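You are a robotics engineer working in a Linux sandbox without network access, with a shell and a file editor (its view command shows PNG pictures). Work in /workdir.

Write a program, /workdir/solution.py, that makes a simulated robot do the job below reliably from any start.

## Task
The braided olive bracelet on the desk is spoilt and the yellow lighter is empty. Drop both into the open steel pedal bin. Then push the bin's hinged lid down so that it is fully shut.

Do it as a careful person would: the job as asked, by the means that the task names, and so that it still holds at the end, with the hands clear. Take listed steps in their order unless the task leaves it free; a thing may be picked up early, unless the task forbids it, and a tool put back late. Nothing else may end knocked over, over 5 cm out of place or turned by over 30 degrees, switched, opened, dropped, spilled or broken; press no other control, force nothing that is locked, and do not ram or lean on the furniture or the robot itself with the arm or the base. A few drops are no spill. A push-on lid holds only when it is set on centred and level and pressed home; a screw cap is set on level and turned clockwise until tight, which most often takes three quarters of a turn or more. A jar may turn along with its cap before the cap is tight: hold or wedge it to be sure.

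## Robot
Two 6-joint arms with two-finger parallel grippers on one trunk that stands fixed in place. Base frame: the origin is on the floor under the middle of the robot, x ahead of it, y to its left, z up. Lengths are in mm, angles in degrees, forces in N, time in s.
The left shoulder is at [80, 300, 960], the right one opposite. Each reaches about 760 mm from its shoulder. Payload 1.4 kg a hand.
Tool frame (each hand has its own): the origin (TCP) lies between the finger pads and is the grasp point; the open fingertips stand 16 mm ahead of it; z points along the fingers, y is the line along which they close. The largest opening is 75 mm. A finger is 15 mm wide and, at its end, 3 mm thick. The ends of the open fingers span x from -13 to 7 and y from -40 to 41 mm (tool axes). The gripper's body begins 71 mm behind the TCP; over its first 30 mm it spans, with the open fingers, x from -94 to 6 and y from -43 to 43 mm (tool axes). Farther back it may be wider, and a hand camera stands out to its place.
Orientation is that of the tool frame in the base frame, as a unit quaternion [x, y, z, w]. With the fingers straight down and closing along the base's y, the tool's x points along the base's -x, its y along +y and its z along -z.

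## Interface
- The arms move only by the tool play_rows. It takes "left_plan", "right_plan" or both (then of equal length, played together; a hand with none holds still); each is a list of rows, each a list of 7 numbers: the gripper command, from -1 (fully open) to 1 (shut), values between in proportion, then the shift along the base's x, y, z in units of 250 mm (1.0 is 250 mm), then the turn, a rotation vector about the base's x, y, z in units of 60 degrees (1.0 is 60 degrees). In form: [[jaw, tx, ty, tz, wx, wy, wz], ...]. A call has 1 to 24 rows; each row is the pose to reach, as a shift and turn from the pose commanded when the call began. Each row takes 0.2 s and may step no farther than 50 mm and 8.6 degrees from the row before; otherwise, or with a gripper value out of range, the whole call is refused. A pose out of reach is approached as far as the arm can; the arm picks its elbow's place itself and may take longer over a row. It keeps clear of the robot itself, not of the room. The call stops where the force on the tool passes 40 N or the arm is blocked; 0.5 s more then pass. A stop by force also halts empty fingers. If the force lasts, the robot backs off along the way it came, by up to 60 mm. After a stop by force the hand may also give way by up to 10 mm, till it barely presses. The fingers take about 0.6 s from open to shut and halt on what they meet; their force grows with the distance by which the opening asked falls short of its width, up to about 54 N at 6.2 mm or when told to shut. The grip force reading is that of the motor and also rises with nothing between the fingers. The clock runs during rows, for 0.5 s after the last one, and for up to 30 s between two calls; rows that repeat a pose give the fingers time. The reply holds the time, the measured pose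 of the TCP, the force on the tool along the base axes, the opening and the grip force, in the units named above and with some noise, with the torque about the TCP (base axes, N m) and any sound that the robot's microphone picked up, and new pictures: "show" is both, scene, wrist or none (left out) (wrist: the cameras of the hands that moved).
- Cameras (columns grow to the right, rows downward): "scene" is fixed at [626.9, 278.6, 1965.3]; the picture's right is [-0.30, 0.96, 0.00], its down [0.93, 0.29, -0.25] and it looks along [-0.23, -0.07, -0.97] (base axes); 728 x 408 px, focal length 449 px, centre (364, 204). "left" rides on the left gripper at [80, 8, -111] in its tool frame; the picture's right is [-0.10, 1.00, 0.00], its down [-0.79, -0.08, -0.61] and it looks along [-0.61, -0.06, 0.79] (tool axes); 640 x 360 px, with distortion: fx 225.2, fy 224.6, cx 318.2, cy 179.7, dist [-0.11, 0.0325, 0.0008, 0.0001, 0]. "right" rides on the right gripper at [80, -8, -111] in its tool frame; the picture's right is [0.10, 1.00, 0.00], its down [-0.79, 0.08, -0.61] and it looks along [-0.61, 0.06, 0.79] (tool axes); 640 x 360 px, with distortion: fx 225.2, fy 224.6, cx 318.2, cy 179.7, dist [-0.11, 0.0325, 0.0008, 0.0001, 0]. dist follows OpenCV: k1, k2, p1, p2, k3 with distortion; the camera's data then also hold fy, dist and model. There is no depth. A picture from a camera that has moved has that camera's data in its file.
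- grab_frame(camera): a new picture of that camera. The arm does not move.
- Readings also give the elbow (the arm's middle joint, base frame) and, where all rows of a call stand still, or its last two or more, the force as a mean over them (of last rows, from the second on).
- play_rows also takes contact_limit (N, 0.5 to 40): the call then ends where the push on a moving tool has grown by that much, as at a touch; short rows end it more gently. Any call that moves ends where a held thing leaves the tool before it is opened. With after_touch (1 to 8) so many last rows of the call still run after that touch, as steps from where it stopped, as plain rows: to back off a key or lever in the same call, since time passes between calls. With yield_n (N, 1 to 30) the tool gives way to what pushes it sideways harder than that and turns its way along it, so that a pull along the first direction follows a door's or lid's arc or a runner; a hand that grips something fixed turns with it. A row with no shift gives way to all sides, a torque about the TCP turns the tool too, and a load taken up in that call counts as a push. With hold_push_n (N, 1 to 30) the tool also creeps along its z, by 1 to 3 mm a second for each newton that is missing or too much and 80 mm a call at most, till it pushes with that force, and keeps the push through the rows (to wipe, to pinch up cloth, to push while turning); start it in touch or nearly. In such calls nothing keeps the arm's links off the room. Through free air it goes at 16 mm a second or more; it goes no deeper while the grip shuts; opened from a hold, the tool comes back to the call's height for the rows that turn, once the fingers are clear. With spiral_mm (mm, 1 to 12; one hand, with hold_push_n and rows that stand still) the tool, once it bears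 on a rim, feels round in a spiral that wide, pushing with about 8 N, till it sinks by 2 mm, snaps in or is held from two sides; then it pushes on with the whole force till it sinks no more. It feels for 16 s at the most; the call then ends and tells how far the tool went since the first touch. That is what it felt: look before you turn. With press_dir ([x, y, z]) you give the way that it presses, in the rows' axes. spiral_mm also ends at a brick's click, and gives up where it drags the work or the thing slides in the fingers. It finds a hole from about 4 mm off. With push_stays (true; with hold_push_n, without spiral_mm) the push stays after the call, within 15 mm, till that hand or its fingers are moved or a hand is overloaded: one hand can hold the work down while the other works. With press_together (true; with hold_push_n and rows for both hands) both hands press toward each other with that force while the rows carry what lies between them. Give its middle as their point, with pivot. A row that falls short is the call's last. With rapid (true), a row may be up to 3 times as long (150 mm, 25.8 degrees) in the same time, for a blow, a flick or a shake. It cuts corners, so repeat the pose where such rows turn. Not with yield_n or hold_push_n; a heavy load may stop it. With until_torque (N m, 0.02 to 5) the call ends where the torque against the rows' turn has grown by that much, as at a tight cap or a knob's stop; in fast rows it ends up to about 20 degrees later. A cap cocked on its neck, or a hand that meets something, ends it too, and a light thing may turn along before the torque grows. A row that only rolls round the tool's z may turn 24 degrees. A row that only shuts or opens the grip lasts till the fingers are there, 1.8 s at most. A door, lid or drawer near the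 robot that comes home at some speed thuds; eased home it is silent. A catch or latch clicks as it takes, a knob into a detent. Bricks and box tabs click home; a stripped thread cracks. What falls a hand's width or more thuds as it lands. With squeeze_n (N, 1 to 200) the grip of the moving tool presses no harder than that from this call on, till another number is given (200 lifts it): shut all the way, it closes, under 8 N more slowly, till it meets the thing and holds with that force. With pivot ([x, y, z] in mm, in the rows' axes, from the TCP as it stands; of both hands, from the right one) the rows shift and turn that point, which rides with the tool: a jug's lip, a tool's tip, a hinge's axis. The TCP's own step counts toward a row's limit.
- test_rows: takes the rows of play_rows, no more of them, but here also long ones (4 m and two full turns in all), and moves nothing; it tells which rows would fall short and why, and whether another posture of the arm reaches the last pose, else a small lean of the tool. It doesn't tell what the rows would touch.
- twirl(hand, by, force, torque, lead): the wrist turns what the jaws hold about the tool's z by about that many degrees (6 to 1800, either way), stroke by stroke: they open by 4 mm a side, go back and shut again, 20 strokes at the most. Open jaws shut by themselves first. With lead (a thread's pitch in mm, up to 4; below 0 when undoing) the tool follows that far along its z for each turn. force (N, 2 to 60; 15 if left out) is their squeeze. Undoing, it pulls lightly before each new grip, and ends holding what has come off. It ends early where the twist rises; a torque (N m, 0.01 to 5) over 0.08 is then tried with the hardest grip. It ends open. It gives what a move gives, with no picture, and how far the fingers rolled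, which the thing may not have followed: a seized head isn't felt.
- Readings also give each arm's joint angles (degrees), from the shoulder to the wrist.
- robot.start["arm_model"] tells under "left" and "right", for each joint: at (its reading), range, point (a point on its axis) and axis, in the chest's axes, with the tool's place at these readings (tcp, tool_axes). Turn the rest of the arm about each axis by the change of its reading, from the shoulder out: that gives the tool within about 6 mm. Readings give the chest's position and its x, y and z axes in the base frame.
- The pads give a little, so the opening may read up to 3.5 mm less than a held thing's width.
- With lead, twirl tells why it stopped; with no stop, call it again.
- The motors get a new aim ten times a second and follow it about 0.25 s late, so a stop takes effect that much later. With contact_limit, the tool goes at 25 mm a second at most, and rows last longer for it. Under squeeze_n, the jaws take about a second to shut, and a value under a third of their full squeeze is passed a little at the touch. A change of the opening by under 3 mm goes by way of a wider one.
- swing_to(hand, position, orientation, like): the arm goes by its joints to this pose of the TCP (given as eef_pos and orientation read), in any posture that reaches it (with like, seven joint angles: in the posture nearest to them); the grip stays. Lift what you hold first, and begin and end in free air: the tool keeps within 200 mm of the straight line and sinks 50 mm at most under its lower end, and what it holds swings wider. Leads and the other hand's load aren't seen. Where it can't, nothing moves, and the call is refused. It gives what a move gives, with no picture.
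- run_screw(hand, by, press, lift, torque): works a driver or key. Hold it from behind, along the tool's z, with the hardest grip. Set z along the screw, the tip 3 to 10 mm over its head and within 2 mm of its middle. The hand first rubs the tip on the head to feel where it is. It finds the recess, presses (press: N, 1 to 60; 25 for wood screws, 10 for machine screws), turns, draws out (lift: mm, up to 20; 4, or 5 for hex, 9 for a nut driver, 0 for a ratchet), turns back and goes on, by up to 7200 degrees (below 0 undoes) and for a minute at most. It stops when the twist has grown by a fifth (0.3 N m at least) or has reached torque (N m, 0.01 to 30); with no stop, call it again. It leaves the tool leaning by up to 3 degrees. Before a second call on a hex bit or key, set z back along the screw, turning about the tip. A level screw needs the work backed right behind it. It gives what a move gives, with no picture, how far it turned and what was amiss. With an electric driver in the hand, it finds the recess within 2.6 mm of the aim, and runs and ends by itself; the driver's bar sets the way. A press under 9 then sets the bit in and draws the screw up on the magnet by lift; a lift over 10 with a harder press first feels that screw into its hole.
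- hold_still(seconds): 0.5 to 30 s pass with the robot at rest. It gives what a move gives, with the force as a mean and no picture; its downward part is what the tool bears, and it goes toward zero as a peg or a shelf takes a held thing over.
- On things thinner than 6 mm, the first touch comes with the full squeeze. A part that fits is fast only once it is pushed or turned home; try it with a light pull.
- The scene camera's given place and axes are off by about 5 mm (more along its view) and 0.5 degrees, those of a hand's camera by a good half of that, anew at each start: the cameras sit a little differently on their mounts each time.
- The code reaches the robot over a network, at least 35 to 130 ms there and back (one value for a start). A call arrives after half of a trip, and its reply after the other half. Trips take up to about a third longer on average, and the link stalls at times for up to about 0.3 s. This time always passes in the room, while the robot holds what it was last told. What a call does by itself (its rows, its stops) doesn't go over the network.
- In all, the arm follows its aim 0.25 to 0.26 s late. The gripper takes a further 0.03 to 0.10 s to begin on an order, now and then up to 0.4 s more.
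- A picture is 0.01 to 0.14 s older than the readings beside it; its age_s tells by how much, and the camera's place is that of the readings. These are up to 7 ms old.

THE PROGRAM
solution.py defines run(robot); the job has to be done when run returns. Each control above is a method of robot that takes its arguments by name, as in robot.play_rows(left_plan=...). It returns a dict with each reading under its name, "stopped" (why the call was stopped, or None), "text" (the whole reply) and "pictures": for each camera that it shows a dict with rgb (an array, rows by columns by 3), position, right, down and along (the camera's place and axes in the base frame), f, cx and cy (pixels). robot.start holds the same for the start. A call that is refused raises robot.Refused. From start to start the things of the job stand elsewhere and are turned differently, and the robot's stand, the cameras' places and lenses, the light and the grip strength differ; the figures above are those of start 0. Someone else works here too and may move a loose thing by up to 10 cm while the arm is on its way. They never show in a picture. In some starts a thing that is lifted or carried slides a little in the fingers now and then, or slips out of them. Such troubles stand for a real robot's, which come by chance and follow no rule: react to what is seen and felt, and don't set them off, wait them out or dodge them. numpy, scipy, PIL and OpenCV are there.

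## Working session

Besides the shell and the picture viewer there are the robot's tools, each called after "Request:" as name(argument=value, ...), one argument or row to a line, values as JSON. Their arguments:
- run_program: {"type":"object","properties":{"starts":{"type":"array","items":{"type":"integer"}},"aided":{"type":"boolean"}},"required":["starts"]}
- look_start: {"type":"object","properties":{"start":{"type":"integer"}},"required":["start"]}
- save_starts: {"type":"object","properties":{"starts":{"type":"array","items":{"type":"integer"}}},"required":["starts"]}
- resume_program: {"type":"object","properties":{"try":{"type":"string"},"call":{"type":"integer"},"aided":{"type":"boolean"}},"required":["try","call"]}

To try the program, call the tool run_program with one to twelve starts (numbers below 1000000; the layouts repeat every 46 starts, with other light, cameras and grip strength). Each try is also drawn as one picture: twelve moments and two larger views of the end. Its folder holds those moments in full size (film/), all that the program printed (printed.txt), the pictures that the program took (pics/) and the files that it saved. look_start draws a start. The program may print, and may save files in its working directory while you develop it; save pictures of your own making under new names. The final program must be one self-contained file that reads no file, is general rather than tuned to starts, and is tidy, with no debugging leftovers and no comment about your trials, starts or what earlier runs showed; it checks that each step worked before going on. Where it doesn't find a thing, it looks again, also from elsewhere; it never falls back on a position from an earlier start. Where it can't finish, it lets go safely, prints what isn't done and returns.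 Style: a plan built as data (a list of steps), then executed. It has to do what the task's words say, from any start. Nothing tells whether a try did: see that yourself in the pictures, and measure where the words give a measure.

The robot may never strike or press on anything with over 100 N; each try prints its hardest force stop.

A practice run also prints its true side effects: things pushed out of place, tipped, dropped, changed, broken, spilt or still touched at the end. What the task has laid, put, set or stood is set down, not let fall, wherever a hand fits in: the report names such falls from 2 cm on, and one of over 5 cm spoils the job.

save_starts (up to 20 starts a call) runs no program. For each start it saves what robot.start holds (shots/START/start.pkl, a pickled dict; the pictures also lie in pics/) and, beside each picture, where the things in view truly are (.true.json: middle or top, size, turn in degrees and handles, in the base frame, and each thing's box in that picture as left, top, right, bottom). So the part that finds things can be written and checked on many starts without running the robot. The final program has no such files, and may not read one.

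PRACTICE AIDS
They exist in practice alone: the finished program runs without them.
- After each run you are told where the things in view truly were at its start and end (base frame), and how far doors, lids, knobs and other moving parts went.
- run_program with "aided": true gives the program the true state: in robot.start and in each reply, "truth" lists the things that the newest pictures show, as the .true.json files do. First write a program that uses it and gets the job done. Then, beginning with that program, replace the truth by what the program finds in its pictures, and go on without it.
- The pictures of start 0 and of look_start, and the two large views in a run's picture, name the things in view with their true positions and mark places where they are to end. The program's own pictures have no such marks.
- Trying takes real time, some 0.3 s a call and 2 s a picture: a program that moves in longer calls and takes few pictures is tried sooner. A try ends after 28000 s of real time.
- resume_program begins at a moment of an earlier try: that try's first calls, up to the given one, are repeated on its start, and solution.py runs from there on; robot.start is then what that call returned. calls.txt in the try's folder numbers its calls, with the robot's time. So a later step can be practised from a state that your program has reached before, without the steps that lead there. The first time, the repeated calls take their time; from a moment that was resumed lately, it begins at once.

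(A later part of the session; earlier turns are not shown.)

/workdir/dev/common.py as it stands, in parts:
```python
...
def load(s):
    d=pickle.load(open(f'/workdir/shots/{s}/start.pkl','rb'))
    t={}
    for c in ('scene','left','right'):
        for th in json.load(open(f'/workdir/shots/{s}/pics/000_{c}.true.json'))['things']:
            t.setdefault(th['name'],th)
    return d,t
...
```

```bash
cd /workdir/dev; cat parts/50_job.py parts/90_debug.py; cat build.sh
```

```text
# ---------------------------------------------------------------- the things to throw away

@dataclass(frozen=True)
class Thing:
    """A thing lying on the desk. Its grips and outline are given in its own level frame."""
    name: str
    pattern: Pattern
    width: float
    height: float
    grips: np.ndarray
    outline: np.ndarray
    most_skew: float
    easy_cant: float

    @staticmethod
    def placed(points, sighting):
        along = heading(sighting.yaw)
        return sighting.place + points[:, :1] * along + points[:, 1:2] * np.cross(UP, along)

    def grips_at(self, sighting):
        """Where it can be pinched, and the azimuth in which it runs there."""
        return self.placed(self.grips, sighting), sighting.yaw + self.grips[:, 2]


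def ring_points(count):
    a = np.linspace(0, 2 * np.pi, count, endpoint=False)
    tangent = np.stack([-np.sin(a), np.cos(a)], -1) * RING_AXES
    return np.column_stack([np.stack([np.cos(a), np.sin(a)], -1) * RING_AXES, bearing(tangent)])


THE_BRACELET = Thing("olive bracelet", BRACELET, width=11, height=25, grips=ring_points(36),
                     outline=ring_points(12), most_skew=30, easy_cant=10)
THE_LIGHTER = Thing("yellow lighter", LIGHTER, width=24, height=12, grips=np.array([[5.0, 0.0, 0.0]]),
                    outline=np.array([[-28.0, 0.0], [0.0, 0.0], [28.0, 0.0]]), most_skew=45, easy_cant=6)

PADS = np.array([0.0, 0.0, 10.0])
WORK_MIDDLE, WORK_HALF = np.array([400.0, 100.0]), 750.0


@dataclass
class Grasp:
    hand: str
    frame: np.ndarray
    gap: float
    skew: float
    down: np.ndarray
    near: np.ndarray
    hover: np.ndarray


def pads_place(place, frame):
    return place + frame @ PADS


# ---------------------------------------------------------------- the job

class Job:
    def __init__(self, robot):
        self.world = World()
        self.body = Body(robot, self.world)
        self.resting = set()

    # -- looking

    def nearest_hand(self, point):
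        return min(HANDS, key=lambda hand: norm(point - self.body.arms[hand].base))

    def look_at(self, point):
        """Bring a hand's camera over the point; its view, or None if no hand gets there."""
        hand = self.nearest_hand(point)
        arm, floor = self.body.arms[hand], self.world.travel_floor()
        aside, lean, slant, height = grid(range(-60, 61, 20), range(-10, 51, 10), (0, 12, 24, 36, 46),
                                          (1040, 1080, 1120, 1160, 1200))
        azimuth = bearing(point - arm.base) + aside
        frames = tool_frame(azimuth, lean)
        back = (height - point[2]) * np.tan(np.radians(slant))
        camera = at_height(point, 0) + height[:, None] * UP - back[:, None] * heading(azimuth)
        places = camera - frames @ CAMERA
        off_middle = np.abs(slant - lean - 17)
        cost = (slant / 20) ** 2 + (aside / 60) ** 2 + ((1200 - height) / 70) ** 2 + (off_middle / 7) ** 4
        cost[off_middle > 12] = np.inf
        best, _ = self.body.cheapest(hand, [(places, frames)], cost, lambda _, q: self.body.room(hand, q, floor))
        if best is None:
            return None
        self.take_turn(hand)
        self.body.travel(hand, arm.inverse(places[best], frames[best]))
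        return self.body.view(hand)

    def look_for(self, pattern, spots):
        """Search the scene picture, then look at the spots in turn. Gives a sighting and its view."""
        scene = self.body.view("scene")
        sighting = search(scene, pattern, WORK_MIDDLE, WORK_HALF)
        if sighting:
            return sighting, scene
        spots = spots[np.argsort(scene.shows(spots, 60), kind="stable")]
        while len(spots):
            view = self.look_at(spots[0])
            if view is not None:
                for seen, centre, half in ((self.body.view("scene"), WORK_MIDDLE, WORK_HALF), (view, spots[0], 260)):
                    sighting = search(seen, pattern, centre, half)
                    if sighting:
                        return sighting, seen
            spots = spots[1:]
            if view is not None and len(spots):
                spots = spots[~view.shows(spots, 45)]
        return None, None

    def spots_in_reach(self, z, first):
        """Places all over the arms' reach at this height, the nearest to the first one in front."""
        x, y = grid(np.arange(100, 801, 140), np.arange(-600, 901, 140))
        spots = np.column_stack([x, y, np.full_like(x, z)])
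        reach = np.min([norm(spots[:, :2] - arm.base[:2]) for arm in self.body.arms.values()], axis=0)
        spots = spots[(reach > 200) & (reach < 720)]
        return spots[np.argsort(norm(spots[:, :2] - first[:2]))]

    def desk_spots(self, first):
        """Places in reach that the scene picture doesn't show to be something else than desk."""
        scene = self.body.view("scene")
        spots = self.spots_in_reach(DESK_Z, first)
        layers, free = scene.sample(spots[:, None] + 60 * heading(np.arange(0, 360, 30.0)))
        wood = (layers[..., 2] > 0.1) & (free > 0.5)
        known = spots[wood.any(1)]
        if not len(known):
            return spots
        beside_desk = norm(spots[:, None] - known).min(1) < 300
        return spots[wood.any(1) | (beside_desk & (free.mean(1) < 0.6))]

    def note_bin(self, view, centre, half):
        sighting = search(view, OPEN_BIN, centre, half)
        if sighting:
            azimuths = np.arange(0, 360, 2.0)
            self.world.bin = sighting.place
            self.world.hinge_azimuth = azimuths[rate_hinges(view, sighting.place, azimuths).argmax()]
        return sighting is not None

    def note_spool(self, near):
        """Find the spool, which stands tall enough to be hit, if it is anywhere about the place."""
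        if self.world.spool is None:
            outward = bearing(near - self.body.arms[self.nearest_hand(near)].base)
            around = at_height(near, SPOOL.z) + 120 * heading(outward + np.array([0, -60, 60, -120, 120, 180]))
            sighting, _ = self.look_for(SPOOL, around)
            self.world.spool = sighting.place if sighting else None

    # -- resting

    def rest(self, hand):
        """Fold the arm up near its shoulder, clear of the bin."""
        if hand in self.resting:
            return
        arm, floor = self.body.arms[hand], self.world.travel_floor()
        swing, radius, height = grid(np.arange(0, 76, 15), (230, 270), (960, 990))
        azimuth = swing * np.sign(arm.base[1])
        places = at_height(arm.base, 0) + radius[:, None] * heading(azimuth) + height[:, None] * UP
        frames = tool_frame(azimuth, 10 + 0 * azimuth)
        cost = (swing / 40) ** 2
        if self.world.bin is not None:
            cost += (np.maximum(340 - norm(places[:, :2] - self.world.bin[:2]), 0) / 30) ** 2
        best, _ = self.body.cheapest(hand, [(places, frames)], cost, lambda _, q: self.body.room(hand, q, floor))
        if best is None or self.body.travel(hand, arm.inverse(places[best], frames[best])):
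            raise Trouble(f"the {hand} arm cannot get out of the way")
        self.resting.add(hand)

    def take_turn(self, hand):
        """One hand works at a time; the other waits out of its way."""
        self.rest(HANDS[1 - HANDS.index(hand)])
        self.resting.discard(hand)

    # -- picking up

    def choose_grasp(self, thing, sighting, view, hands):
        """The most upright pinch across the thing that is in reach and clear of its neighbours."""
        points, azimuths = thing.grips_at(sighting)
        many = len(points) > 1
        index, skew, flip, lean, cant = grid(
            range(0, len(points), 2), np.arange(-thing.most_skew, thing.most_skew + 1, 15 if many else 5), (0, 180),
            np.arange(-24, 43, 6 if many else 3), np.arange(-15, 16, 5 if many else 3))
        index = index.astype(int)
        frames = tool_frame(azimuths[index] + skew + flip, lean, cant)
        slant = np.radians(np.abs(skew))
        gaps = np.minimum(thing.width / np.cos(slant) + 20 * np.tan(slant) + 32, FULL_GAP)
        down = points[index] - frames @ PADS
        down[:, 2] = DESK_Z + TIP + gaps / 2 * np.abs(frames[:, 2, 1])
        near = down + (thing.height + 16) * UP
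        rise = self.world.travel_floor() + 50 - (DESK_Z + thing.height + 16)
        hover = near + rise * frames[:, :, 2] / frames[:, 2:, 2]
        cost = (skew / 25) ** 2 + (lean / 30) ** 2 + (cant / thing.easy_cant) ** 2
        for side in (-1, 1):
            beside = points + side * (thing.width / 2 + 22) * heading(azimuths + 90)
            cost += 8 * view.clutter(beside, 13)[index]
        stages = [(down, frames), (near, frames), ((near + hover) / 2, frames), (hover, frames)]
        options = []
        for hand in hands:
            place, frame = self.body.pose(hand)
            change = (norm(turn_between(frame, frames)) / 120) ** 2
            if len(hands) == 1:
                change += ramp(norm(hover - place), 0, 80)
            best, total = self.body.cheapest(hand, stages, cost + change, lambda _, q, hand=hand: self.body.room(
                hand, q, DESK_Z - 25, gap=gaps.mean(), touching=True))
            if best is not None:
                options.append((total + 4 * (hand != self.nearest_hand(sighting.place)), hand, best))
        if not options:
            raise Trouble(f"no hand can take hold of the {thing.name}")
        _, hand, k = min(options)
        return Grasp(hand, frames[k], gaps[k], skew[k], down[k], near[k], hover[k])

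    def hover_over(self, thing, sighting, view):
        """Come over the thing and look again until the hand stands right for what it sees."""
        grasp = self.choose_grasp(thing, sighting, view, HANDS)
        hand = grasp.hand
        self.take_turn(hand)
        for _ in range(4):
            self.body.opening[hand] = grasp.gap
            if self.body.travel(hand, self.body.arms[hand].inverse(grasp.hover, grasp.frame)):
                raise Trouble("the arm met something on its way")
            view = self.body.view(hand)
            sighting = search(view, thing.pattern, sighting.place, 150)
            if sighting is None:
                raise Trouble(f"the {thing.name} is not where it was seen")
            grasp = self.choose_grasp(thing, sighting, view, [hand])
            place, frame = self.body.pose(hand)
            if norm(grasp.hover - place) < 35 and norm(turn_between(frame, grasp.frame)) < 20:
                return grasp, sighting
        raise Trouble(f"the hand doesn't come to rest over the {thing.name}")

    def misfit(self, thing, hand, sighting):
        """Look closely: the new sighting and the level shift from the pads to the nearest grip."""
        sighting = search(self.body.view(hand), thing.pattern, sighting.place, 40)
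        if sighting is None:
            raise Trouble(f"the {thing.name} is no longer under the hand")
        place, frame = self.body.pose(hand)
        points, azimuths = thing.grips_at(sighting)
        shifts = (points - pads_place(place, frame)) * [1, 1, 0]
        k = norm(shifts).argmin()
        skew = wrap(bearing(frame[:, 1]) - 90 - azimuths[k], 180)
        return sighting, shifts[k], skew

    def touch_down(self, hand, place, frame):
        """Lower the tool to the place and on until it touches, a little way beyond at the most."""
        for _ in range(3):
            stopped = self.body.move(hand, place - 12 * UP, frame, step=4, contact_limit=7)
            short = self.body.pose(hand)[0][2] - place[2]
            if short < (10 if stopped else 5):
                return True
        return False

    def close_in(self, thing, grasp, sighting):
        """Bring the open fingers down on both sides of the thing, checking by sight on the way."""
        body, hand = self.body, grasp.hand
        body.opening[hand] = grasp.gap
        near = grasp.near
        for _ in range(4):
            if body.settle(hand, near, grasp.frame, 5):
                raise Trouble("the hand met something on its way down")
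            sighting, shift, skew = self.misfit(thing, hand, sighting)
            if norm(shift) > 30 or abs(skew) > abs(grasp.skew) + 20:
                raise Trouble(f"the {thing.name} has moved")
            near = at_height(body.pose(hand)[0] + shift, near[2])
            if norm(shift) < 6:
                break
        if not self.touch_down(hand, at_height(near, grasp.down[2]), grasp.frame):
            raise Trouble("the fingers don't get down to the desk")
        sighting, shift, skew = self.misfit(thing, hand, sighting)
        across = abs(shift @ body.pose(hand)[1][:, 1])
        if norm(shift) > 18 or across > 13 or abs(skew) > abs(grasp.skew) + 20:
            raise Trouble(f"the {thing.name} is not between the fingers")
        return sighting, shift

    def withdraw(self, grasp):
        """Straight up off the desk, then back along the fingers."""
        body, hand = self.body, grasp.hand
        place = body.pose(hand)[0]
        if place[2] < grasp.near[2] - 5:
            body.move(hand, at_height(place, grasp.near[2]), step=10)
        return body.move(hand, grasp.hover, grasp.frame)

    def holds(self, thing, hand):
        return EMPTY_GAP < self.body.gap(hand) < 1.6 * thing.width + 12

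    def pick_up(self, thing, sighting, view):
        body = self.body
        grasp, sighting = self.hover_over(thing, sighting, view)
        hand = grasp.hand
        try:
            sighting, shift = self.close_in(thing, grasp, sighting)
            body.set_fingers(hand, 0)
            if not self.holds(thing, hand):
                body.set_fingers(hand, grasp.gap)
                raise Trouble(f"the fingers have missed the {thing.name}")
        except Trouble:
            self.withdraw(grasp)
            raise
        place, frame = body.pose(hand)
        outline = thing.placed(thing.outline, sighting) - shift
        body.load[hand] = np.column_stack([(outline - place) @ frame, np.full(len(outline), 16.0)])
        self.withdraw(grasp)
        return grasp

    # -- dropping

    def choose_drop(self, hand):
        """Joint angles that hold the load low over the middle of the bin, fingers as far down as may be."""
        arm, load = self.body.arms[hand], self.body.load[hand][:, :3]
        aside, lean, roll, short, height = grid(range(-40, 41, 20), range(0, 91, 10), range(-90, 91, 30),
                                                (0, 15, 30, 45), (45, 75, 105, 135))
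        toward = bearing(self.world.bin - arm.base)
        frames = tool_frame(toward + aside, lean) @ Rotation.from_euler("z", roll[:, None], degrees=True).as_matrix()
        from_lid = -15 * heading(self.world.hinge_azimuth)
        places = (self.world.bin + from_lid - short[:, None] * heading(toward) + height[:, None] * UP
                  - frames @ load.mean(0))
        cost = ((lean / 40) ** 2 + (short / 18) ** 2 + (height / 90) ** 2
                + (norm(turn_between(self.body.pose(hand)[1], frames)) / 120) ** 2)
        best, _ = self.body.cheapest(hand, [(places, frames)], cost,
                                     lambda _, q: self.body.room(hand, q, RIM_Z - 15, gap=FULL_GAP))
        if best is None:
            raise Trouble("the hand cannot get over the bin")
        return arm.inverse(places[best], frames[best])

    def load_place(self, hand):
        place, frame = self.body.pose(hand)
        return place + frame @ self.body.load[hand][:, :3].mean(0)

    def put_back(self, grasp):
        """Lay the load down where it was taken and let go of it."""
        body, hand = self.body, grasp.hand
        body.travel(hand, body.arms[hand].inverse(grasp.hover, grasp.frame))
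        body.move(hand, grasp.near, grasp.frame)
        self.touch_down(hand, grasp.down, grasp.frame)
        body.load[hand] = None
        body.set_fingers(hand, grasp.gap)
        self.withdraw(grasp)

    def carry_to_bin(self, thing, grasp):
        """Carry the thing over the bin and let it go. Gives the place where it left the hand."""
        body, hand = self.body, grasp.hand
        try:
            for _ in range(3):
                if not self.holds(thing, hand) or norm((self.load_place(hand) - self.world.bin)[:2]) < 65:
                    break
                body.travel(hand, self.choose_drop(hand), step=30)
            else:
                raise Trouble("the hand doesn't get over the bin")
        except Trouble:
            self.put_back(grasp)
            raise
        where = self.load_place(hand)
        held = self.holds(thing, hand)
        body.load[hand] = None
        body.set_fingers(hand, FULL_GAP)
        print(thing.name, "released" if held else "slipped", where.round(), body.reading.get("heard"))
        return where, held

    # -- the steps of the plan

    def find_bin(self):
        for hand in (None, *HANDS):
            if hand:
                self.rest(hand)
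            if self.note_bin(self.body.view("scene"), WORK_MIDDLE, WORK_HALF):
                break
        else:
            raise Trouble("the open bin is not to be seen")
        for hand in HANDS:
            centres, _ = self.body.balls(hand)
            if norm(centres[:, :2] - self.world.bin[:2]).min() < BIN_R:
                self.rest(hand)
        scene = self.body.view("scene")
        self.note_bin(scene, self.world.bin, 40)
        spool = search(scene, SPOOL, WORK_MIDDLE, WORK_HALF)
        self.world.spool = spool.place if spool else None

    def throw_away(self, thing):
        last_seen = self.world.bin
        for _ in range(7):
            sighting, view = self.look_for(thing.pattern, self.desk_spots(last_seen))
            if sighting is None:
                raise Trouble(f"the {thing.name} is not to be seen on the desk")
            last_seen = sighting.place
            try:
                self.note_spool(sighting.place)
                grasp = self.pick_up(thing, sighting, view)
                last_seen, held = self.carry_to_bin(thing, grasp)
            except Trouble as trouble:
                print(f"Trying again: {trouble}.")
                continue
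            if held:
                return
        raise Trouble(f"the {thing.name} could not be brought to the bin")

    def choose_push(self):
        """The hand, and its poses from behind the open lid to just over the shut one."""
        world = self.world
        openings = np.array([LID_OPEN, LID_OPEN, 80, 65, 50, 35, 20, 8, 0])
        off_lid = np.array([60, 0, 0, 0, 0, 0, 0, 0, 0])
        radius, aside, turn, lean_from, lean_to = grid((140, 170, 200), (-40, 0, 40), range(-60, 61, 20),
                                                       range(20, 81, 15), range(10, 71, 10))
        top = LID_THICK - 15 * (np.hypot(radius - BIN_R, aside) / BIN_R) ** 2
        options = []
        for hand in HANDS:
            azimuth = bearing(world.bin - self.body.arms[hand].base) + turn
            stages, facing = [], []
            for opening, off in zip(openings, off_lid):
                hinge, across, outward = lid_frame(world.bin, world.hinge_azimuth, opening)
                tips = (hinge + radius[:, None] * across + aside[:, None] * np.cross(across, outward)
                        + (top + off)[:, None] * outward)
                frames = tool_frame(azimuth, lean_to + (lean_from - lean_to) * opening / LID_OPEN)
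                stages.append((tips - TIP * frames[:, :, 2], frames))
                facing.append(-frames[:, :, 2] @ outward)
            cost = (3 * (1 - np.min(facing, axis=0)) ** 2 + (aside / 50) ** 2 + ((radius - 190) / 60) ** 2
                    + (lean_to / 60) ** 2 + (turn / 80) ** 2)
            best, total = self.body.cheapest(hand, stages, cost, lambda k, q, hand=hand: self.body.room(
                hand, q, RIM_Z - 15, gap=0, opening=openings[k], touching=True))
            if best is not None:
                options.append((total, hand, np.array([p[best] for p, _ in stages]),
                                np.array([f[best] for _, f in stages])))
        if not options:
            raise Trouble("no hand can get behind the lid")
        return min(options, key=lambda option: option[0])[1:]

    def shut_lid(self):
        body, world = self.body, self.world
        for _ in range(3):
            for hand in HANDS:
                self.rest(hand)
            self.note_bin(body.view("scene"), world.bin, 60)
            hand, places, frames = self.choose_push()
            self.take_turn(hand)
            arm = body.arms[hand]
            joints = arm.inverse(places, frames)
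            body.set_fingers(hand, 0)
            if body.travel(hand, joints[0]):
                continue
            body.follow(hand, *arm.forward(through(joints[:-1], 20))[:2], step=12)
            down = self.touch_down(hand, places[-1], frames[-1])
            print("lid touch", body.pose(hand)[0] - places[-1], body.reading["stopped"])
            body.move(hand, places[-3], frames[-3])
            world.opening = 0.0
            self.rest(hand)
            if down and search(body.view("scene"), OPEN_BIN, world.bin, 20) is None:
                return
            world.opening = LID_OPEN
        raise Trouble("the lid does not stay shut")

    def clear_hands(self):
        for hand in HANDS:
            self.rest(hand)


PLAN = [
    ("find the open bin", Job.find_bin, ()),
    ("drop the olive bracelet into the bin", Job.throw_away, (THE_BRACELET,)),
    ("drop the yellow lighter into the bin", Job.throw_away, (THE_LIGHTER,)),
    ("push the bin's lid shut", Job.shut_lid, ()),
    ("take the hands clear", Job.clear_hands, ()),
]


def run(robot):
    job = Job(robot)
    for number, (name, step, arguments) in enumerate(PLAN):
        try:
            step(job, *arguments)
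        except (Trouble, robot.Refused) as trouble:
            print(f"Stopped: {trouble}.")
            print("Not done: " + "; ".join(later[0] for later in PLAN[number:]) + ".")
            return
        print(f"Done: {name}.")


import pickle, time
_run, _search = run, search
class _Spy:
    def __init__(s, r): s._r = r; s.start = r.start; s.Refused = r.Refused; s.log = [('start', {}, r.start)]; s.n = 0
    def __getattr__(s, name):
        def call(**k):
            import sys
            r = getattr(s._r, name)(**k); s.log.append((name, k, r)); s.n += 1
            f = sys._getframe(1); names = []
            while f is not None:
                if f.f_code.co_name not in ('play', 'follow', '<module>', 'run', 'call'): names.append(f.f_code.co_name)
                if f.f_code.co_name == 'run': break
                f = f.f_back
            if name == 'play_rows':
                h = 'left' if 'left_plan' in k else 'right'
                print('  #%d t=%.0f %s n=%d %s %s gap %.1f F%s %s %s' % (s.n, r['time_s'], h[0], len(k[h + '_plan']), '<'.join(names[:3]), np.round(r[h + '_eef_pos']).astype(int).tolist(), r[h + '_finger_gap'], np.round(r[h + '_contact_force']).astype(int).tolist(), (r['stopped'] or '')[:110], [str(x)[:60] + ':' + str(v)[:80] for x, v in r.items() if x == 'heard' or 'reach' in x]))
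            else: print('  #%d %s %s %s' % (s.n, name, k, '<'.join(names[:3])))
            return r
        return call
def search(view, pattern, centre, half):
    import dataclasses
    f = _search(view, dataclasses.replace(pattern, enough=-1), centre, half)
    print('     see', pattern.rate.__name__[5:], f.place.round().tolist(), round(f.yaw), '%.2f' % f.score)
    return f if f.score >= pattern.enough else None
_cg = Job.choose_grasp
def _choose(self, *a):
    g = _cg(self, *a); q = self.body.arms[g.hand].inverse(g.down, g.frame)
    print('     grasp', g.hand, g.down.round().tolist(), 'az %d lean %d cant %d skew %d gap %d' % (bearing(g.frame[:, 1]) - 90, np.degrees(np.arcsin(-g.frame[2, 0])), np.degrees(np.arcsin(g.frame[2, 1])), g.skew, g.gap), q.round().tolist(), 'room %d' % self.body.room(g.hand, q, DESK_Z - 25, gap=g.gap, touching=True))
    return g
Job.choose_grasp = _choose
def run(robot):
    spy = _Spy(robot); t = time.process_time()
    try: _run(spy)
    finally:
        pickle.dump(spy.log, open('log.pkl', 'wb')); print('cpu %.0f' % (time.process_time() - t))
cd /workdir/dev; if [ "$1" = final ]; then cat parts/[1-5]*.py > ../solution.py; else cat parts/*.py > ../solution.py; fi; python3 -c "import ast;ast.parse(open('/workdir/solution.py').read())"
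```

```bash
cd /workdir; ls runs; ls runs/009_start2 runs/009_start2/*/ | head -80; cat runs/009_start2/printed.txt | cut -c1-230
```

```text
004_start2
005_start2
008_start48
009_start2
runs/009_start2:
calls.txt
film
film.png
log.pkl
pics
printed.txt
solution.py

runs/009_start2/film/:
00_0s.png
01_1s.png
02_8s.png
03_29s.png
04_32s.png
05_50s.png
06_56s.png
07_75s.png
08_81s.png
09_96s.png
10_108s.png
11_116s.png

runs/009_start2/pics/:
000_left.json
000_left.png
000_right.json
000_right.png
000_scene.json
000_scene.png
001_scene.json
001_scene.png
002_scene.json
002_scene.png
003_scene.json
003_scene.png
004_scene.json
004_scene.png
008_left.json
008_left.png
011_left.json
011_left.png
014_left.json
014_left.png
022_scene.json
022_scene.png
023_scene.json
023_scene.png
025_left.json
025_left.png
029_left.json
029_left.png
031_left.json
031_left.png
041_scene.json
041_scene.png
054_scene.json
054_scene.png
067_scene.json
067_scene.png
  #1 grab_frame {'camera': 'scene'} view<find_bin
     see bin [482.0, -144.0, 825.0] 0 1.30
  #2 grab_frame {'camera': 'scene'} view<find_bin
     see bin [482.0, -144.0, 825.0] 0 1.30
     see spool [598.0, 371.0, 886.0] 0 0.64
Done: find the open bin.
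  #3 grab_frame {'camera': 'scene'} view<desk_spots<throw_away
  #4 grab_frame {'camera': 'scene'} view<look_for<throw_away
     see bracelet [495.0, 403.0, 762.0] 74 0.72
     grasp left [449.0, 407.0, 768.0] az 82 lean -5 cant -4 skew 0 gap 43 [24.0, 46.0, 78.0, 55.0, -8.0, -58.0] room 60
  #5 t=5 r n=6 travel<rest<take_turn [262, -416, 959] gap 75.0 F[4, -2, 2]  []
  #6 t=8 l n=14 travel<hover_over<pick_up [441, 418, 895] gap 42.9 F[-5, -2, 0]  []
  #7 grab_frame {'camera': 'left'} view<hover_over<pick_up
     see bracelet [496.0, 400.0, 762.0] 65 1.04
     grasp left [449.0, 394.0, 766.0] az -269 lean -12 cant 0 skew 0 gap 43 [24.0, 49.0, 74.0, 62.0, -11.0, -66.0] room 57
  #8 t=10 l n=4 move<settle<close_in [453, 396, 810] gap 42.9 F[2, 2, 1]  []
  #9 t=11 l n=1 move<settle<close_in [450, 394, 807] gap 42.9 F[0, 1, 2]  []
  #10 grab_frame {'camera': 'left'} view<misfit<close_in
     see bracelet [494.0, 395.0, 762.0] 65 0.94
  #11 t=15 l n=14 move<touch_down<close_in [448, 395, 767] gap 42.9 F[0, 0, 1] stopped in row 14 (left hand): the force on the tool changed by as much as was asked; the commanded pose now l []
  #12 grab_frame {'camera': 'left'} view<misfit<close_in
     see bracelet [491.0, 394.0, 762.0] 65 1.01
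  #13 t=17 l n=2 set_fingers<pick_up<throw_away [449, 395, 766] gap 6.5 F[0, -1, 1]  []
  #14 t=18 l n=5 move<withdraw<pick_up [444, 393, 799] gap 6.8 F[0, 0, -4]  []
  #15 t=20 l n=4 move<withdraw<pick_up [451, 411, 889] gap 6.8 F[-3, -3, -3]  []
  #16 t=29 l n=20 travel<carry_to_bin<throw_away [462, -94, 931] gap 5.9 F[-9, 9, -4]  []
  #17 t=30 l n=1 move<settle<travel [463, -97, 921] gap 5.9 F[-7, 7, -2]  []
  #18 t=31 l n=2 set_fingers<carry_to_bin<throw_away [463, -98, 922] gap 74.7 F[-5, 5, -2]  []
olive bracelet released [ 492. -130.  932.] None
Done: drop the olive bracelet into the bin.
  #19 grab_frame {'camera': 'scene'} view<desk_spots<throw_away
  #20 grab_frame {'camera': 'scene'} view<look_for<throw_away
     see lighter [342.0, 137.0, 757.0] 203 0.89
     grasp left [337.0, 135.0, 766.0] az 22 lean 0 cant 0 skew 0 gap 56 [-25.0, 34.0, 99.0, 47.0, 0.0, -48.0] room 70
  #21 t=36 l n=8 travel<hover_over<pick_up [336, 132, 884] gap 55.7 F[5, -3, 0]  []
  #22 grab_frame {'camera': 'left'} view<hover_over<pick_up
     see lighter [343.0, 119.0, 757.0] 197 1.33
     grasp left [338.0, 118.0, 766.0] az 17 lean 0 cant 0 skew 0 gap 56 [-28.0, 36.0, 96.0, 48.0, 0.0, -45.0] room 68
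  #23 t=39 l n=4 move<settle<close_in [341, 119, 800] gap 55.7 F[-1, 1, 2]  []
  #24 t=40 l n=1 move<settle<close_in [336, 119, 792] gap 55.7 F[-5, 3, 1]  []
  #25 grab_frame {'camera': 'left'} view<misfit<close_in
     see lighter [337.0, 119.0, 757.0] 197 1.95
  #26 t=43 l n=10 move<touch_down<close_in [335, 117, 768] gap 55.7 F[0, 0, 0] stopped in row 10 (left hand): the force on the tool changed by as much as was asked; the commanded pose now l []
  #27 grab_frame {'camera': 'left'} view<misfit<close_in
     see lighter [336.0, 119.0, 757.0] 197 2.09
  #28 t=45 l n=2 set_fingers<pick_up<throw_away [335, 117, 768] gap 23.6 F[0, 0, 1]  []
  #29 t=46 l n=3 move<withdraw<pick_up [333, 118, 787] gap 23.6 F[-2, 1, -1]  []
  #30 t=48 l n=5 move<withdraw<pick_up [339, 117, 891] gap 23.6 F[-3, 1, -3]  []
  #31 t=50 l n=10 travel<carry_to_bin<throw_away [486, -130, 918] gap 23.6 F[-11, 10, -3]  []
  #32 t=52 l n=2 set_fingers<carry_to_bin<throw_away [487, -132, 920] gap 74.5 F[-2, 3, 0]  ['heard:thud']
yellow lighter released [ 493. -130.  909.] thud
Done: drop the yellow lighter into the bin.
  #33 t=56 l n=15 travel<rest<shut_lid [291, 297, 955] gap 74.5 F[5, -1, 1]  []
  #34 grab_frame {'camera': 'scene'} view<shut_lid
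     see bin [482.0, -144.0, 825.0] 0 1.29
  #35 t=58 r n=2 set_fingers<shut_lid [261, -416, 959] gap 0.0 F[0, 1, 0]  []
  #36 t=61 r n=15 travel<shut_lid [347, -338, 999] gap 0.0 F[0, 2, 0]  []
  #37 t=66 r n=20 shut_lid [476, -150, 962] gap 0.0 F[-7, -4, -2]  ['heard:thud']
  #38 t=68 r n=7 shut_lid [501, -113, 895] gap 0.0 F[-6, -2, -1]  []
  #39 t=69 r n=10 move<touch_down<shut_lid [502, -113, 892] gap 0.0 F[2, 1, 0] stopped in row 2 (right hand): the force on the tool changed by as much as was asked; the commanded pose now l []
  #40 t=70 r n=9 move<touch_down<shut_lid [502, -113, 893] gap 0.0 F[-1, 0, 0] stopped in row 2 (right hand): the force on the tool changed by as much as was asked; the commanded pose now l []
  #41 t=71 r n=9 move<touch_down<shut_lid [502, -113, 893] gap 0.0 F[-2, -1, 0] stopped in row 1 (right hand): the force on the tool changed by as much as was asked; the commanded pose now l []
lid touch [-3.04455717 -4.50984347 23.58707595] stopped in row 1 (right hand): the force on the tool changed by as much as was asked; the commanded pose now lies on the row's line, as far along as the tool got
  #42 t=72 r n=2 move<shut_lid [491, -124, 922] gap 0.0 F[6, 1, 0]  []
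  #43 t=76 r n=13 travel<rest<shut_lid [263, -416, 962] gap 0.0 F[4, 0, 2]  []
  #44 grab_frame {'camera': 'scene'} view<shut_lid
     see bin [482.0, -144.0, 825.0] 0 0.00
  #45 t=77 r n=2 set_fingers<shut_lid [263, -416, 962] gap 0.0 F[2, -1, 0]  []
  #46 t=81 r n=15 travel<shut_lid [344, -338, 1000] gap 0.0 F[2, -2, 2]  []
  #47 t=86 r n=20 shut_lid [474, -151, 963] gap 0.0 F[-8, -3, -3]  []
  #48 t=88 r n=7 shut_lid [502, -113, 895] gap 0.0 F[-9, -5, -2]  []
  #49 t=90 r n=10 move<touch_down<shut_lid [502, -113, 890] gap 0.0 F[0, -1, 0] stopped in row 3 (right hand): the force on the tool changed by as much as was asked; the commanded pose now l []
  #50 t=91 r n=9 move<touch_down<shut_lid [502, -113, 893] gap 0.0 F[-9, -4, -1] stopped in row 2 (right hand): the force on the tool changed by as much as was asked; the commanded pose now l []
  #51 t=92 r n=9 move<touch_down<shut_lid [502, -114, 889] gap 0.0 F[-4, -2, -1] stopped in row 2 (right hand): the force on the tool changed by as much as was asked; the commanded pose now l []
lid touch [-2.54455717 -5.90984347 19.58707595] stopped in row 2 (right hand): the force on the tool changed by as much as was asked; the commanded pose now lies on the row's line, as far along as the tool got
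  #52 t=93 r n=2 move<shut_lid [491, -123, 925] gap 0.0 F[7, 4, 2]  []
  #53 t=96 r n=13 travel<rest<shut_lid [264, -416, 965] gap 0.0 F[5, -2, 2]  []
  #54 grab_frame {'camera': 'scene'} view<shut_lid
     see bin [482.0, -144.0, 825.0] 0 0.00
  #55 t=98 r n=2 set_fingers<shut_lid [264, -416, 965] gap 0.0 F[3, -1, 2]  []
  #56 t=102 r n=15 travel<shut_lid [343, -338, 998] gap 0.0 F[4, -3, 3]  []
  #57 t=106 r n=20 shut_lid [475, -150, 963] gap 0.0 F[-5, -2, -2]  []
  #58 t=108 r n=7 shut_lid [502, -114, 895] gap 0.0 F[-5, -3, -1]  []
  #59 t=109 r n=10 move<touch_down<shut_lid [502, -115, 890] gap 0.0 F[-8, -3, -2] stopped in row 2 (right hand): the force on the tool changed by as much as was asked; the commanded pose now l []
  #60 t=110 r n=9 move<touch_down<shut_lid [502, -114, 893] gap 0.0 F[-4, -2, -1] stopped in row 2 (right hand): the force on the tool changed by as much as was asked; the commanded pose now l []
  #61 t=112 r n=9 move<touch_down<shut_lid [502, -113, 891] gap 0.0 F[5, 1, 1] stopped in row 2 (right hand): the force on the tool changed by as much as was asked; the commanded pose now l []
lid touch [-2.84455717 -4.40984347 20.78707595] stopped in row 2 (right hand): the force on the tool changed by as much as was asked; the commanded pose now lies on the row's line, as far along as the tool got
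  #62 t=113 r n=2 move<shut_lid [491, -124, 926] gap 0.0 F[9, 4, 1]  []
  #63 t=116 r n=13 travel<rest<shut_lid [262, -417, 963] gap 0.0 F[2, -1, 3]  []
Stopped: the lid does not stay shut.
Not done: push the bin's lid shut; take the hands clear.
cpu 13
```

```bash
cd /workdir; python3 - <<'E'
import pickle, numpy as np
log=pickle.load(open('runs/009_start2/log.pkl','rb'))
for i in (11,26,37,38,39,40,41,42,49,50,51):
    n,k,r=log[i]
    h='left' if 'left_plan' in k else 'right'
    print(i,np.round(np.array(k[h+'_plan'])[[0,-1],1:4]*250,1).tolist(), {a:b for a,b in k.items() if 'plan' not in a})
    print('   ', r['text'][:900].replace('\n',' | '))
E
```

```text
11 [[-0.2, 0.3, -4.0], [-2.6, 3.6, -52.7]] {'contact_limit': 7}
    time_s: 15.2 | left_eef_pos: [448.0, 394.8, 767.2] | left_orientation: [0.705, -0.701, 0.077, 0.08] | left_contact_force: [0.4, -0.1, 0.8] | left_moment: [-0.07, 0.0, 0.04] | left_finger_gap: 42.9 | left_grip_force: 0.1 | left_joint angles: [-24.2, 49.7, 0.0, 87.2, 48.7, 78.4, 65.6] | left_elbow: [262.0, 390.9, 1130.9] | right_eef_pos: [261.4, -415.6, 958.6] | right_orientation: [0.254, 0.963, -0.023, 0.086] | right_contact_force: [0.5, 0.0, 0.2] | right_moment: [-0.02, 0.0, 0.01] | right_finger_gap: 75.0 | right_grip_force: 0.1 | right_joint angles: [-29.8, -8.4, 0.0, 116.3, 61.9, 90.0, -0.2] | right_elbow: [44.1, -290.9, 1220.9] | left joints allow a turn about the tool's z of: [190.0, -50.0] | chest position: [-0.1, -0.1, 960.1] | chest axes: [[1.0, 0.0, 0.0], [0.0, 1.0, 0.0], [0.0, 0.0, 1.0]] | stopped in row 14 (left hand): the force on the tool changed by as much as was asked; the commanded pose now lies on the row's lin
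26 [[-0.4, -0.2, -3.8], [-3.5, -1.8, -38.2]] {'contact_limit': 7}
    time_s: 42.6 | left_eef_pos: [335.3, 117.1, 767.5] | left_orientation: [-0.145, 0.989, 0.0, 0.001] | left_contact_force: [-0.2, -0.3, 0.1] | left_moment: [0.01, 0.06, -0.01] | left_finger_gap: 55.7 | left_grip_force: 0.0 | left_joint angles: [28.2, 35.2, 0.0, 110.4, 34.4, 90.0, 44.9] | left_elbow: [212.1, 218.9, 1175.9] | right_eef_pos: [261.3, -415.6, 958.6] | right_orientation: [0.254, 0.963, -0.023, 0.086] | right_contact_force: [-0.2, -1.1, -0.6] | right_moment: [-0.02, 0.03, -0.01] | right_finger_gap: 75.0 | right_grip_force: 0.0 | right_joint angles: [-29.9, -8.4, 0.0, 116.3, 61.9, 90.0, -0.2] | right_elbow: [44.1, -290.9, 1220.9] | left joints allow a turn about the tool's z of: [170.0, -70.0] | chest position: [-0.1, -0.1, 960.1] | chest axes: [[1.0, 0.0, 0.0], [0.0, 1.0, 0.0], [0.0, 0.0, 1.0]] | stopped in row 10 (left hand): the force on the tool changed by as much as was asked; the commanded pose now lies on the row
37 [[8.3, 11.3, -0.5], [128.4, 188.4, -38.3]] {}
    time_s: 65.9 | left_eef_pos: [290.2, 296.7, 955.1] | left_orientation: [-0.002, 0.996, 0.004, 0.084] | left_contact_force: [3.1, -0.6, 0.9] | left_moment: [-0.02, 0.03, 0.08] | left_finger_gap: 74.5 | left_grip_force: 0.2 | left_joint angles: [1.1, -8.3, 0.0, 117.0, 61.6, 90.6, 1.3] | left_elbow: [41.9, 299.8, 1221.2] | right_eef_pos: [475.6, -150.4, 962.4] | right_orientation: [-0.337, 0.902, 0.09, 0.254] | right_contact_force: [-7.3, -3.6, -2.1] | right_moment: [0.03, -0.02, 0.08] | right_finger_gap: 0.0 | right_grip_force: 38.9 | right_joint angles: [17.5, 19.4, 0.0, 88.2, 43.0, 78.5, -20.5] | right_elbow: [162.9, -267.9, 1209.2] | right joints allow a turn about the tool's z of: [140.0, -100.0] | chest position: [-0.1, -0.1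, 960.1] | chest axes: [[1.0, 0.0, 0.0], [0.0, 1.0, 0.0], [0.0, 0.0, 1.0]] | heard: thud
38 [[5.1, 6.9, -9.6], [25.6, 36.8, -69.5]] {}
    time_s: 68.0 | left_eef_pos: [290.1, 296.7, 955.1] | left_orientation: [-0.002, 0.996, 0.004, 0.084] | left_contact_force: [1.9, -0.2, 0.9] | left_moment: [0.05, -0.02, 0.02] | left_finger_gap: 74.5 | left_grip_force: 0.0 | left_joint angles: [1.1, -8.3, 0.0, 117.1, 61.6, 90.6, 1.3] | left_elbow: [41.9, 299.8, 1221.2] | right_eef_pos: [501.4, -113.4, 895.0] | right_orientation: [-0.342, 0.931, 0.046, 0.122] | right_contact_force: [-5.5, -2.5, -1.3] | right_moment: [0.04, -0.02, 0.04] | right_finger_gap: 0.0 | right_grip_force: 38.8 | right_joint angles: [22.9, 45.5, 0.0, 59.7, 60.5, 85.4, -16.9] | right_elbow: [251.9, -219.1, 1144.9] | right joints allow a turn about the tool's z of: [140.0, -100.0] | chest position: [-0.1, -0.1, 960.1] | chest axes: [[1.0, 0.0, 0.0], [0.0, 1.0, 0.0], [0.0, 0.0, 1.0]]
39 [[0.4, 0.5, -3.7], [3.6, 4.9, -37.2]] {'contact_limit': 7}
    time_s: 69.1 | left_eef_pos: [290.1, 296.4, 954.9] | left_orientation: [-0.002, 0.996, 0.004, 0.084] | left_contact_force: [-0.5, -0.3, 0.4] | left_moment: [0.03, 0.0, -0.01] | left_finger_gap: 74.5 | left_grip_force: 0.1 | left_joint angles: [1.1, -8.3, 0.0, 117.1, 61.6, 90.6, 1.3] | left_elbow: [41.9, 299.8, 1221.2] | right_eef_pos: [501.7, -112.9, 892.4] | right_orientation: [-0.34, 0.932, 0.044, 0.119] | right_contact_force: [1.6, 0.8, -0.2] | right_moment: [0.03, -0.01, 0.04] | right_finger_gap: 0.0 | right_grip_force: 38.1 | right_joint angles: [22.9, 46.2, 0.0, 59.1, 60.8, 85.6, -16.6] | right_elbow: [254.0, -218.2, 1143.0] | right joints allow a turn about the tool's z of: [140.0, -100.0] | chest position: [-0.1, -0.1, 960.1] | chest axes: [[1.0, 0.0, 0.0], [0.0, 1.0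, 0.0], [0.0, 0.0, 1.0]] | stopped in row 2 (right hand): the force on the tool changed by as much as was asked; the commanded pose now lies on the row's l
40 [[0.4, 0.5, -4.0], [3.3, 4.4, -34.6]] {'contact_limit': 7}
    time_s: 70.1 | left_eef_pos: [290.1, 296.3, 954.9] | left_orientation: [-0.002, 0.996, 0.004, 0.084] | left_contact_force: [1.1, -0.1, -0.7] | left_moment: [-0.01, 0.02, -0.04] | left_finger_gap: 74.5 | left_grip_force: 0.0 | left_joint angles: [1.1, -8.3, 0.0, 117.1, 61.6, 90.6, 1.3] | left_elbow: [41.9, 299.8, 1221.2] | right_eef_pos: [501.7, -113.1, 893.0] | right_orientation: [-0.34, 0.932, 0.045, 0.116] | right_contact_force: [-0.9, 0.4, 0.3] | right_moment: [0.0, -0.02, 0.02] | right_finger_gap: 0.0 | right_grip_force: 38.2 | right_joint angles: [22.9, 46.6, 0.0, 58.2, 61.6, 85.5, -16.6] | right_elbow: [254.9, -217.9, 1141.0] | right joints allow a turn about the tool's z of: [140.0, -100.0] | chest position: [-0.1, -0.1, 960.1] | chest axes: [[1.0, 0.0, 0.0], [0.0, 1.0, 0.0], [0.0, 0.0, 1.0]] | stopped in row 2 (right hand): the force on the tool changed by as much as was asked; the commanded pose now lies on the row's 
41 [[0.4, 0.5, -4.1], [3.3, 4.6, -35.2]] {'contact_limit': 7}
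    time_s: 70.9 | left_eef_pos: [290.1, 296.3, 954.9] | left_orientation: [-0.002, 0.996, 0.004, 0.084] | left_contact_force: [0.6, -0.2, 0.3] | left_moment: [-0.03, 0.0, -0.03] | left_finger_gap: 74.5 | left_grip_force: 0.0 | left_joint angles: [1.1, -8.3, 0.0, 117.1, 61.6, 90.6, 1.3] | left_elbow: [41.9, 299.8, 1221.2] | right_eef_pos: [502.0, -113.0, 893.4] | right_orientation: [-0.34, 0.932, 0.043, 0.113] | right_contact_force: [-2.5, -1.1, 0.4] | right_moment: [0.04, -0.04, 0.02] | right_finger_gap: 0.0 | right_grip_force: 38.2 | right_joint angles: [23.0, 47.1, 0.0, 57.1, 62.5, 85.8, -16.6] | right_elbow: [256.9, -216.8, 1139.9] | right joints allow a turn about the tool's z of: [140.0, -100.0] | chest position: [-0.1, -0.1, 960.1] | chest axes: [[1.0, 0.0, 0.0], [0.0, 1.0, 0.0], [0.0, 0.0, 1.0]] | stopped in row 1 (right hand): the force on the tool changed by as much as was asked; the commanded pose now lies on the row's 
42 [[-5.0, -6.6, 16.2], [-9.9, -13.1, 32.2]] {}
    time_s: 72.1 | left_eef_pos: [290.1, 296.1, 954.9] | left_orientation: [-0.001, 0.996, 0.004, 0.084] | left_contact_force: [0.4, 0.8, 0.6] | left_moment: [0.04, -0.01, 0.01] | left_finger_gap: 74.5 | left_grip_force: 0.1 | left_joint angles: [1.2, -8.3, 0.0, 117.1, 61.6, 90.6, 1.3] | left_elbow: [41.9, 299.8, 1221.2] | right_eef_pos: [491.2, -123.7, 922.0] | right_orientation: [-0.336, 0.924, 0.062, 0.169] | right_contact_force: [6.0, 1.3, -0.1] | right_moment: [-0.01, -0.04, 0.03] | right_finger_gap: 0.0 | right_grip_force: 39.0 | right_joint angles: [21.5, 35.3, 0.0, 71.4, 53.6, 83.6, -17.4] | right_elbow: [220.1, -236.9, 1176.0] | right joints allow a turn about the tool's z of: [140.0, -100.0] | chest position: [-0.1, -0.1, 960.1] | chest axes: [[1.0, 0.0, 0.0], [0.0, 1.0, 0.0], [0.0, 0.0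, 1.0]]
49 [[0.3, 0.5, -3.8], [2.9, 4.8, -37.5]] {'contact_limit': 7}
    time_s: 89.6 | left_eef_pos: [290.1, 296.2, 954.9] | left_orientation: [-0.002, 0.996, 0.004, 0.084] | left_contact_force: [-0.1, 0.5, 0.1] | left_moment: [-0.06, -0.01, 0.01] | left_finger_gap: 74.5 | left_grip_force: 0.0 | left_joint angles: [1.2, -8.3, 0.0, 117.1, 61.6, 90.6, 1.3] | left_elbow: [41.9, 299.8, 1221.2] | right_eef_pos: [502.2, -112.6, 890.0] | right_orientation: [-0.344, 0.931, 0.042, 0.113] | right_contact_force: [0.2, -0.6, 0.0] | right_moment: [0.02, -0.04, -0.02] | right_finger_gap: 0.0 | right_grip_force: 38.0 | right_joint angles: [23.1, 47.5, 0.0, 57.3, 62.1, 85.9, -16.9] | right_elbow: [257.0, -216.1, 1139.3] | right joints allow a turn about the tool's z of: [140.0, -100.0] | chest position: [-0.1, -0.1, 960.1] | chest axes: [[1.0, 0.0, 0.0], [0.0, 1.0, 0.0], [0.0, 0.0, 1.0]] | stopped in row 3 (right hand): the force on the tool changed by as much as was asked; the commanded pose now lies on the row'
50 [[0.3, 0.5, -3.7], [2.8, 4.1, -32.2]] {'contact_limit': 7}
    time_s: 90.6 | left_eef_pos: [290.1, 296.2, 954.9] | left_orientation: [-0.002, 0.996, 0.004, 0.084] | left_contact_force: [0.6, 0.9, 0.9] | left_moment: [0.0, -0.01, 0.0] | left_finger_gap: 74.5 | left_grip_force: 0.1 | left_joint angles: [1.2, -8.3, 0.0, 117.1, 61.6, 90.6, 1.3] | left_elbow: [41.9, 299.8, 1221.2] | right_eef_pos: [501.7, -112.9, 892.9] | right_orientation: [-0.344, 0.932, 0.039, 0.109] | right_contact_force: [-9.1, -4.0, -0.9] | right_moment: [0.04, -0.05, 0.05] | right_finger_gap: 0.0 | right_grip_force: 38.8 | right_joint angles: [23.1, 47.8, 0.0, 56.1, 63.4, 86.1, -16.9] | right_elbow: [258.0, -215.0, 1137.0] | right joints allow a turn about the tool's z of: [140.0, -100.0] | chest position: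 [-0.1, -0.1, 960.1] | chest axes: [[1.0, 0.0, 0.0], [0.0, 1.0, 0.0], [0.0, 0.0, 1.0]] | stopped in row 2 (right hand): the force on the tool changed by as much as was asked; the commanded pose now lies on the row's l
51 [[0.4, 0.5, -4.1], [3.3, 4.4, -35.1]] {'contact_limit': 7}
    time_s: 91.6 | left_eef_pos: [290.0, 296.0, 954.7] | left_orientation: [-0.001, 0.996, 0.004, 0.084] | left_contact_force: [0.3, 0.4, -0.9] | left_moment: [-0.01, 0.01, 0.0] | left_finger_gap: 74.5 | left_grip_force: 0.1 | left_joint angles: [1.2, -8.3, 0.0, 117.1, 61.6, 90.6, 1.3] | left_elbow: [41.9, 299.8, 1221.2] | right_eef_pos: [502.5, -114.4, 889.4] | right_orientation: [-0.341, 0.934, 0.037, 0.103] | right_contact_force: [-4.5, -2.2, -1.3] | right_moment: [0.03, -0.01, -0.05] | right_finger_gap: 0.0 | right_grip_force: 39.2 | right_joint angles: [23.0, 48.7, 0.0, 55.2, 64.0, 86.4, -16.6] | right_elbow: [261.0, -215.0, 1134.1] | right joints allow a turn about the tool's z of: [140.0, -100.0] | chest position: [-0.1, -0.1, 960.1] | chest axes: [[1.0, 0.0, 0.0], [0.0, 1.0, 0.0], [0.0, 0.0, 1.0]] | stopped in row 2 (right hand): the force on the tool changed by as much as was asked; the commanded pose now lies on the row'
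```

View /workdir/runs/009_start2/film.png

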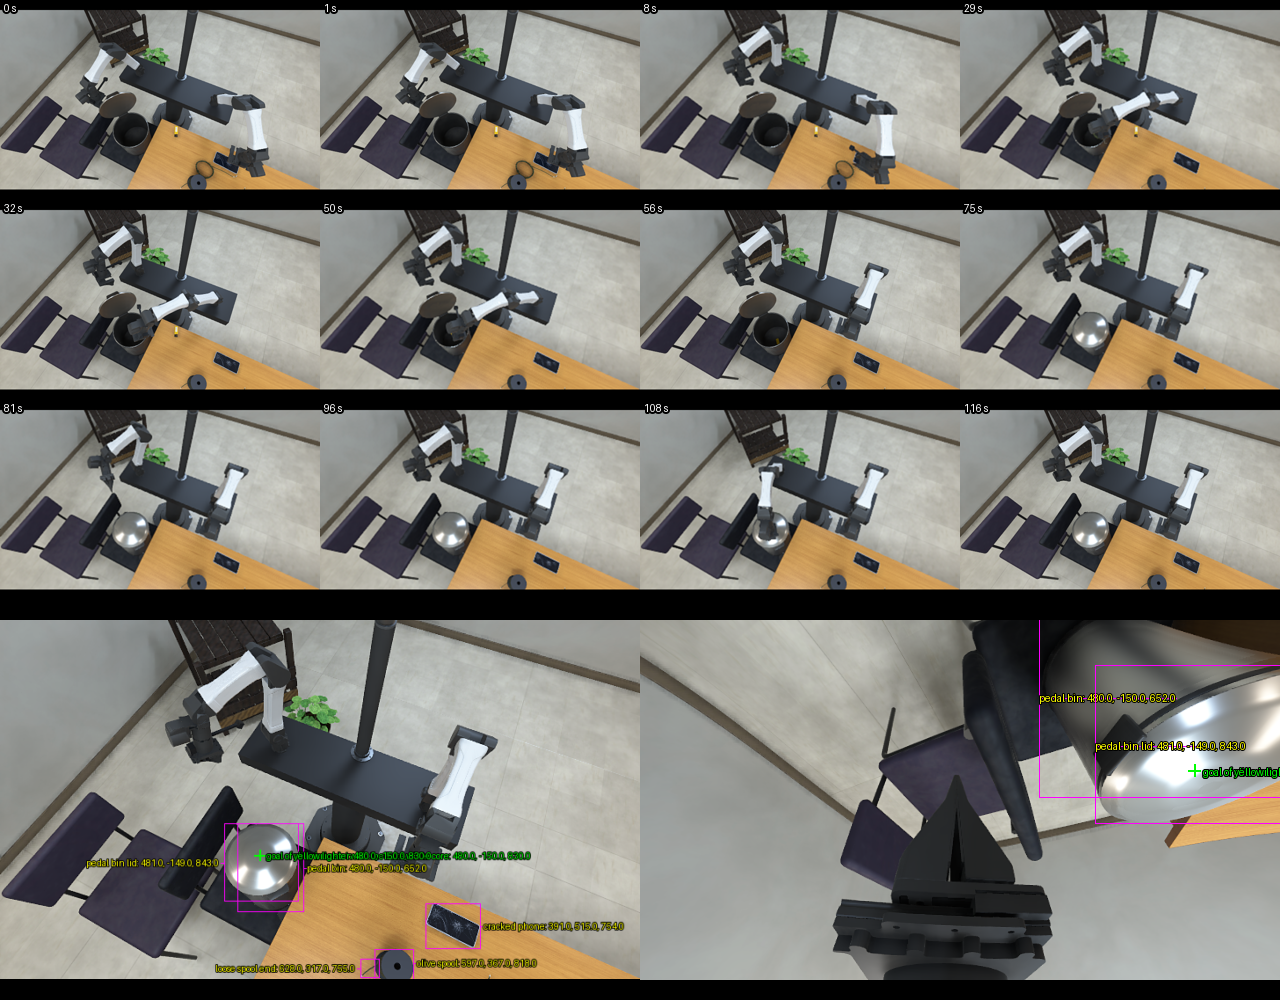

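```bash
cd /workdir/dev; cat common.py; cat vt.py; cat cam.py; ls; ls ../shots | wc -l
```

```text
import pickle, json, numpy as np, cv2, glob, os
def load(s):
    d=pickle.load(open(f'/workdir/shots/{s}/start.pkl','rb'))
    t={}
    for c in ('scene','left','right'):
        for th in json.load(open(f'/workdir/shots/{s}/pics/000_{c}.true.json'))['things']:
            t.setdefault(th['name'],th)
    return d,t
def starts(): return sorted(int(os.path.basename(p)) for p in glob.glob('/workdir/shots/*'))
def sheet(ims,cols,fn):
    h=max(i.shape[0] for i in ims); w=max(i.shape[1] for i in ims)
    rows=(len(ims)+cols-1)//cols
    S=np.zeros((rows*h,cols*w,3),np.uint8)
    for k,i in enumerate(ims):
        S[k//cols*h:k//cols*h+i.shape[0],k%cols*w:k%cols*w+i.shape[1]]=i
    cv2.imwrite(fn,S[...,::-1])
def lab(im,t):
    im=np.ascontiguousarray(im).copy(); cv2.putText(im,str(t),(5,20),0,0.7,(255,0,0),2); return im
_T={}
def truth(s):
    if not _T:
        for k in starts(): _T.setdefault(k%46,{}).update(load(k)[1])
    return _T[s%46]
BR='olive bracelet with the bare white core'
import sys,time
from common import *
exec(''.join(open('/workdir/dev/parts/'+f).read() for f in ('10_head.py','20_arm.py','30_vision.py')))
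def pose(r,h): return np.array(r[h+'_eef_pos']),Rotation.from_quat(r[h+'_orientation']).as_matrix()
def mkview(d,r,cam):
    if cam=='scene':
        hid=[CHEST_MIDDLE+box_corners(-CHEST_HALF,CHEST_HALF)]
        for h in HANDS:
            a=Arm(d,h); hid+=hidden_by_balls(*a.body(a.inverse(*pose(r,h)),hand_balls(r[h+'_finger_gap'])))
    else: hid=hidden_by_hand(*pose(r,cam),r[cam+'_finger_gap'])
    return View(r['pictures'][cam],hid)
def masked(v): 
    im=v.picture['rgb'].copy(); im[v.free<.5]=im[v.free<.5]*0.6+np.array([0,0,100]); return im
import cv2
def project(pic,P):
    d=np.asarray(P,float)-pic['position']
    z=d@pic['along']; ok=z>5; z=np.where(ok,z,1)
    x=d@pic['right']/z; y=d@pic['down']/z; r2=x*x+y*y
    k1,k2,p1,p2,k3=pic.get('dist',np.zeros(5))
    g=1+r2*(k1+r2*(k2+r2*k3))
    u=pic['cx']+pic['f']*(x*g+2*p1*x*y+p2*(r2+2*x*x))
    v=pic['cy']+pic.get('fy',pic['f'])*(y*g+p1*(r2+2*y*y)+2*p2*x*y)
    return np.stack([np.where(ok,u,-1e4),np.where(ok,v,-1e4)],-1).clip(-1e4,1e4)
def top(pic,img,c,z,half,res):
    g=np.arange(-half,half+res/2,res); X,Y=np.meshgrid(c[0]+g,c[1]+g,indexing='ij')
    uv=project(pic,np.stack([X,Y,0*X+z],-1)).astype(np.float32)
    return cv2.remap(img,uv[...,0],uv[...,1],cv2.INTER_LINEAR)
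build.sh
cam.py
common.py
e1.py
e2.py
e3.py
kin.py
mot.py
parts
v1.py
v2.py
v2.txt
v2a.txt
v2b.txt
v2s.sh
v3.py
v4.py
v5.py
vt.py
99
```

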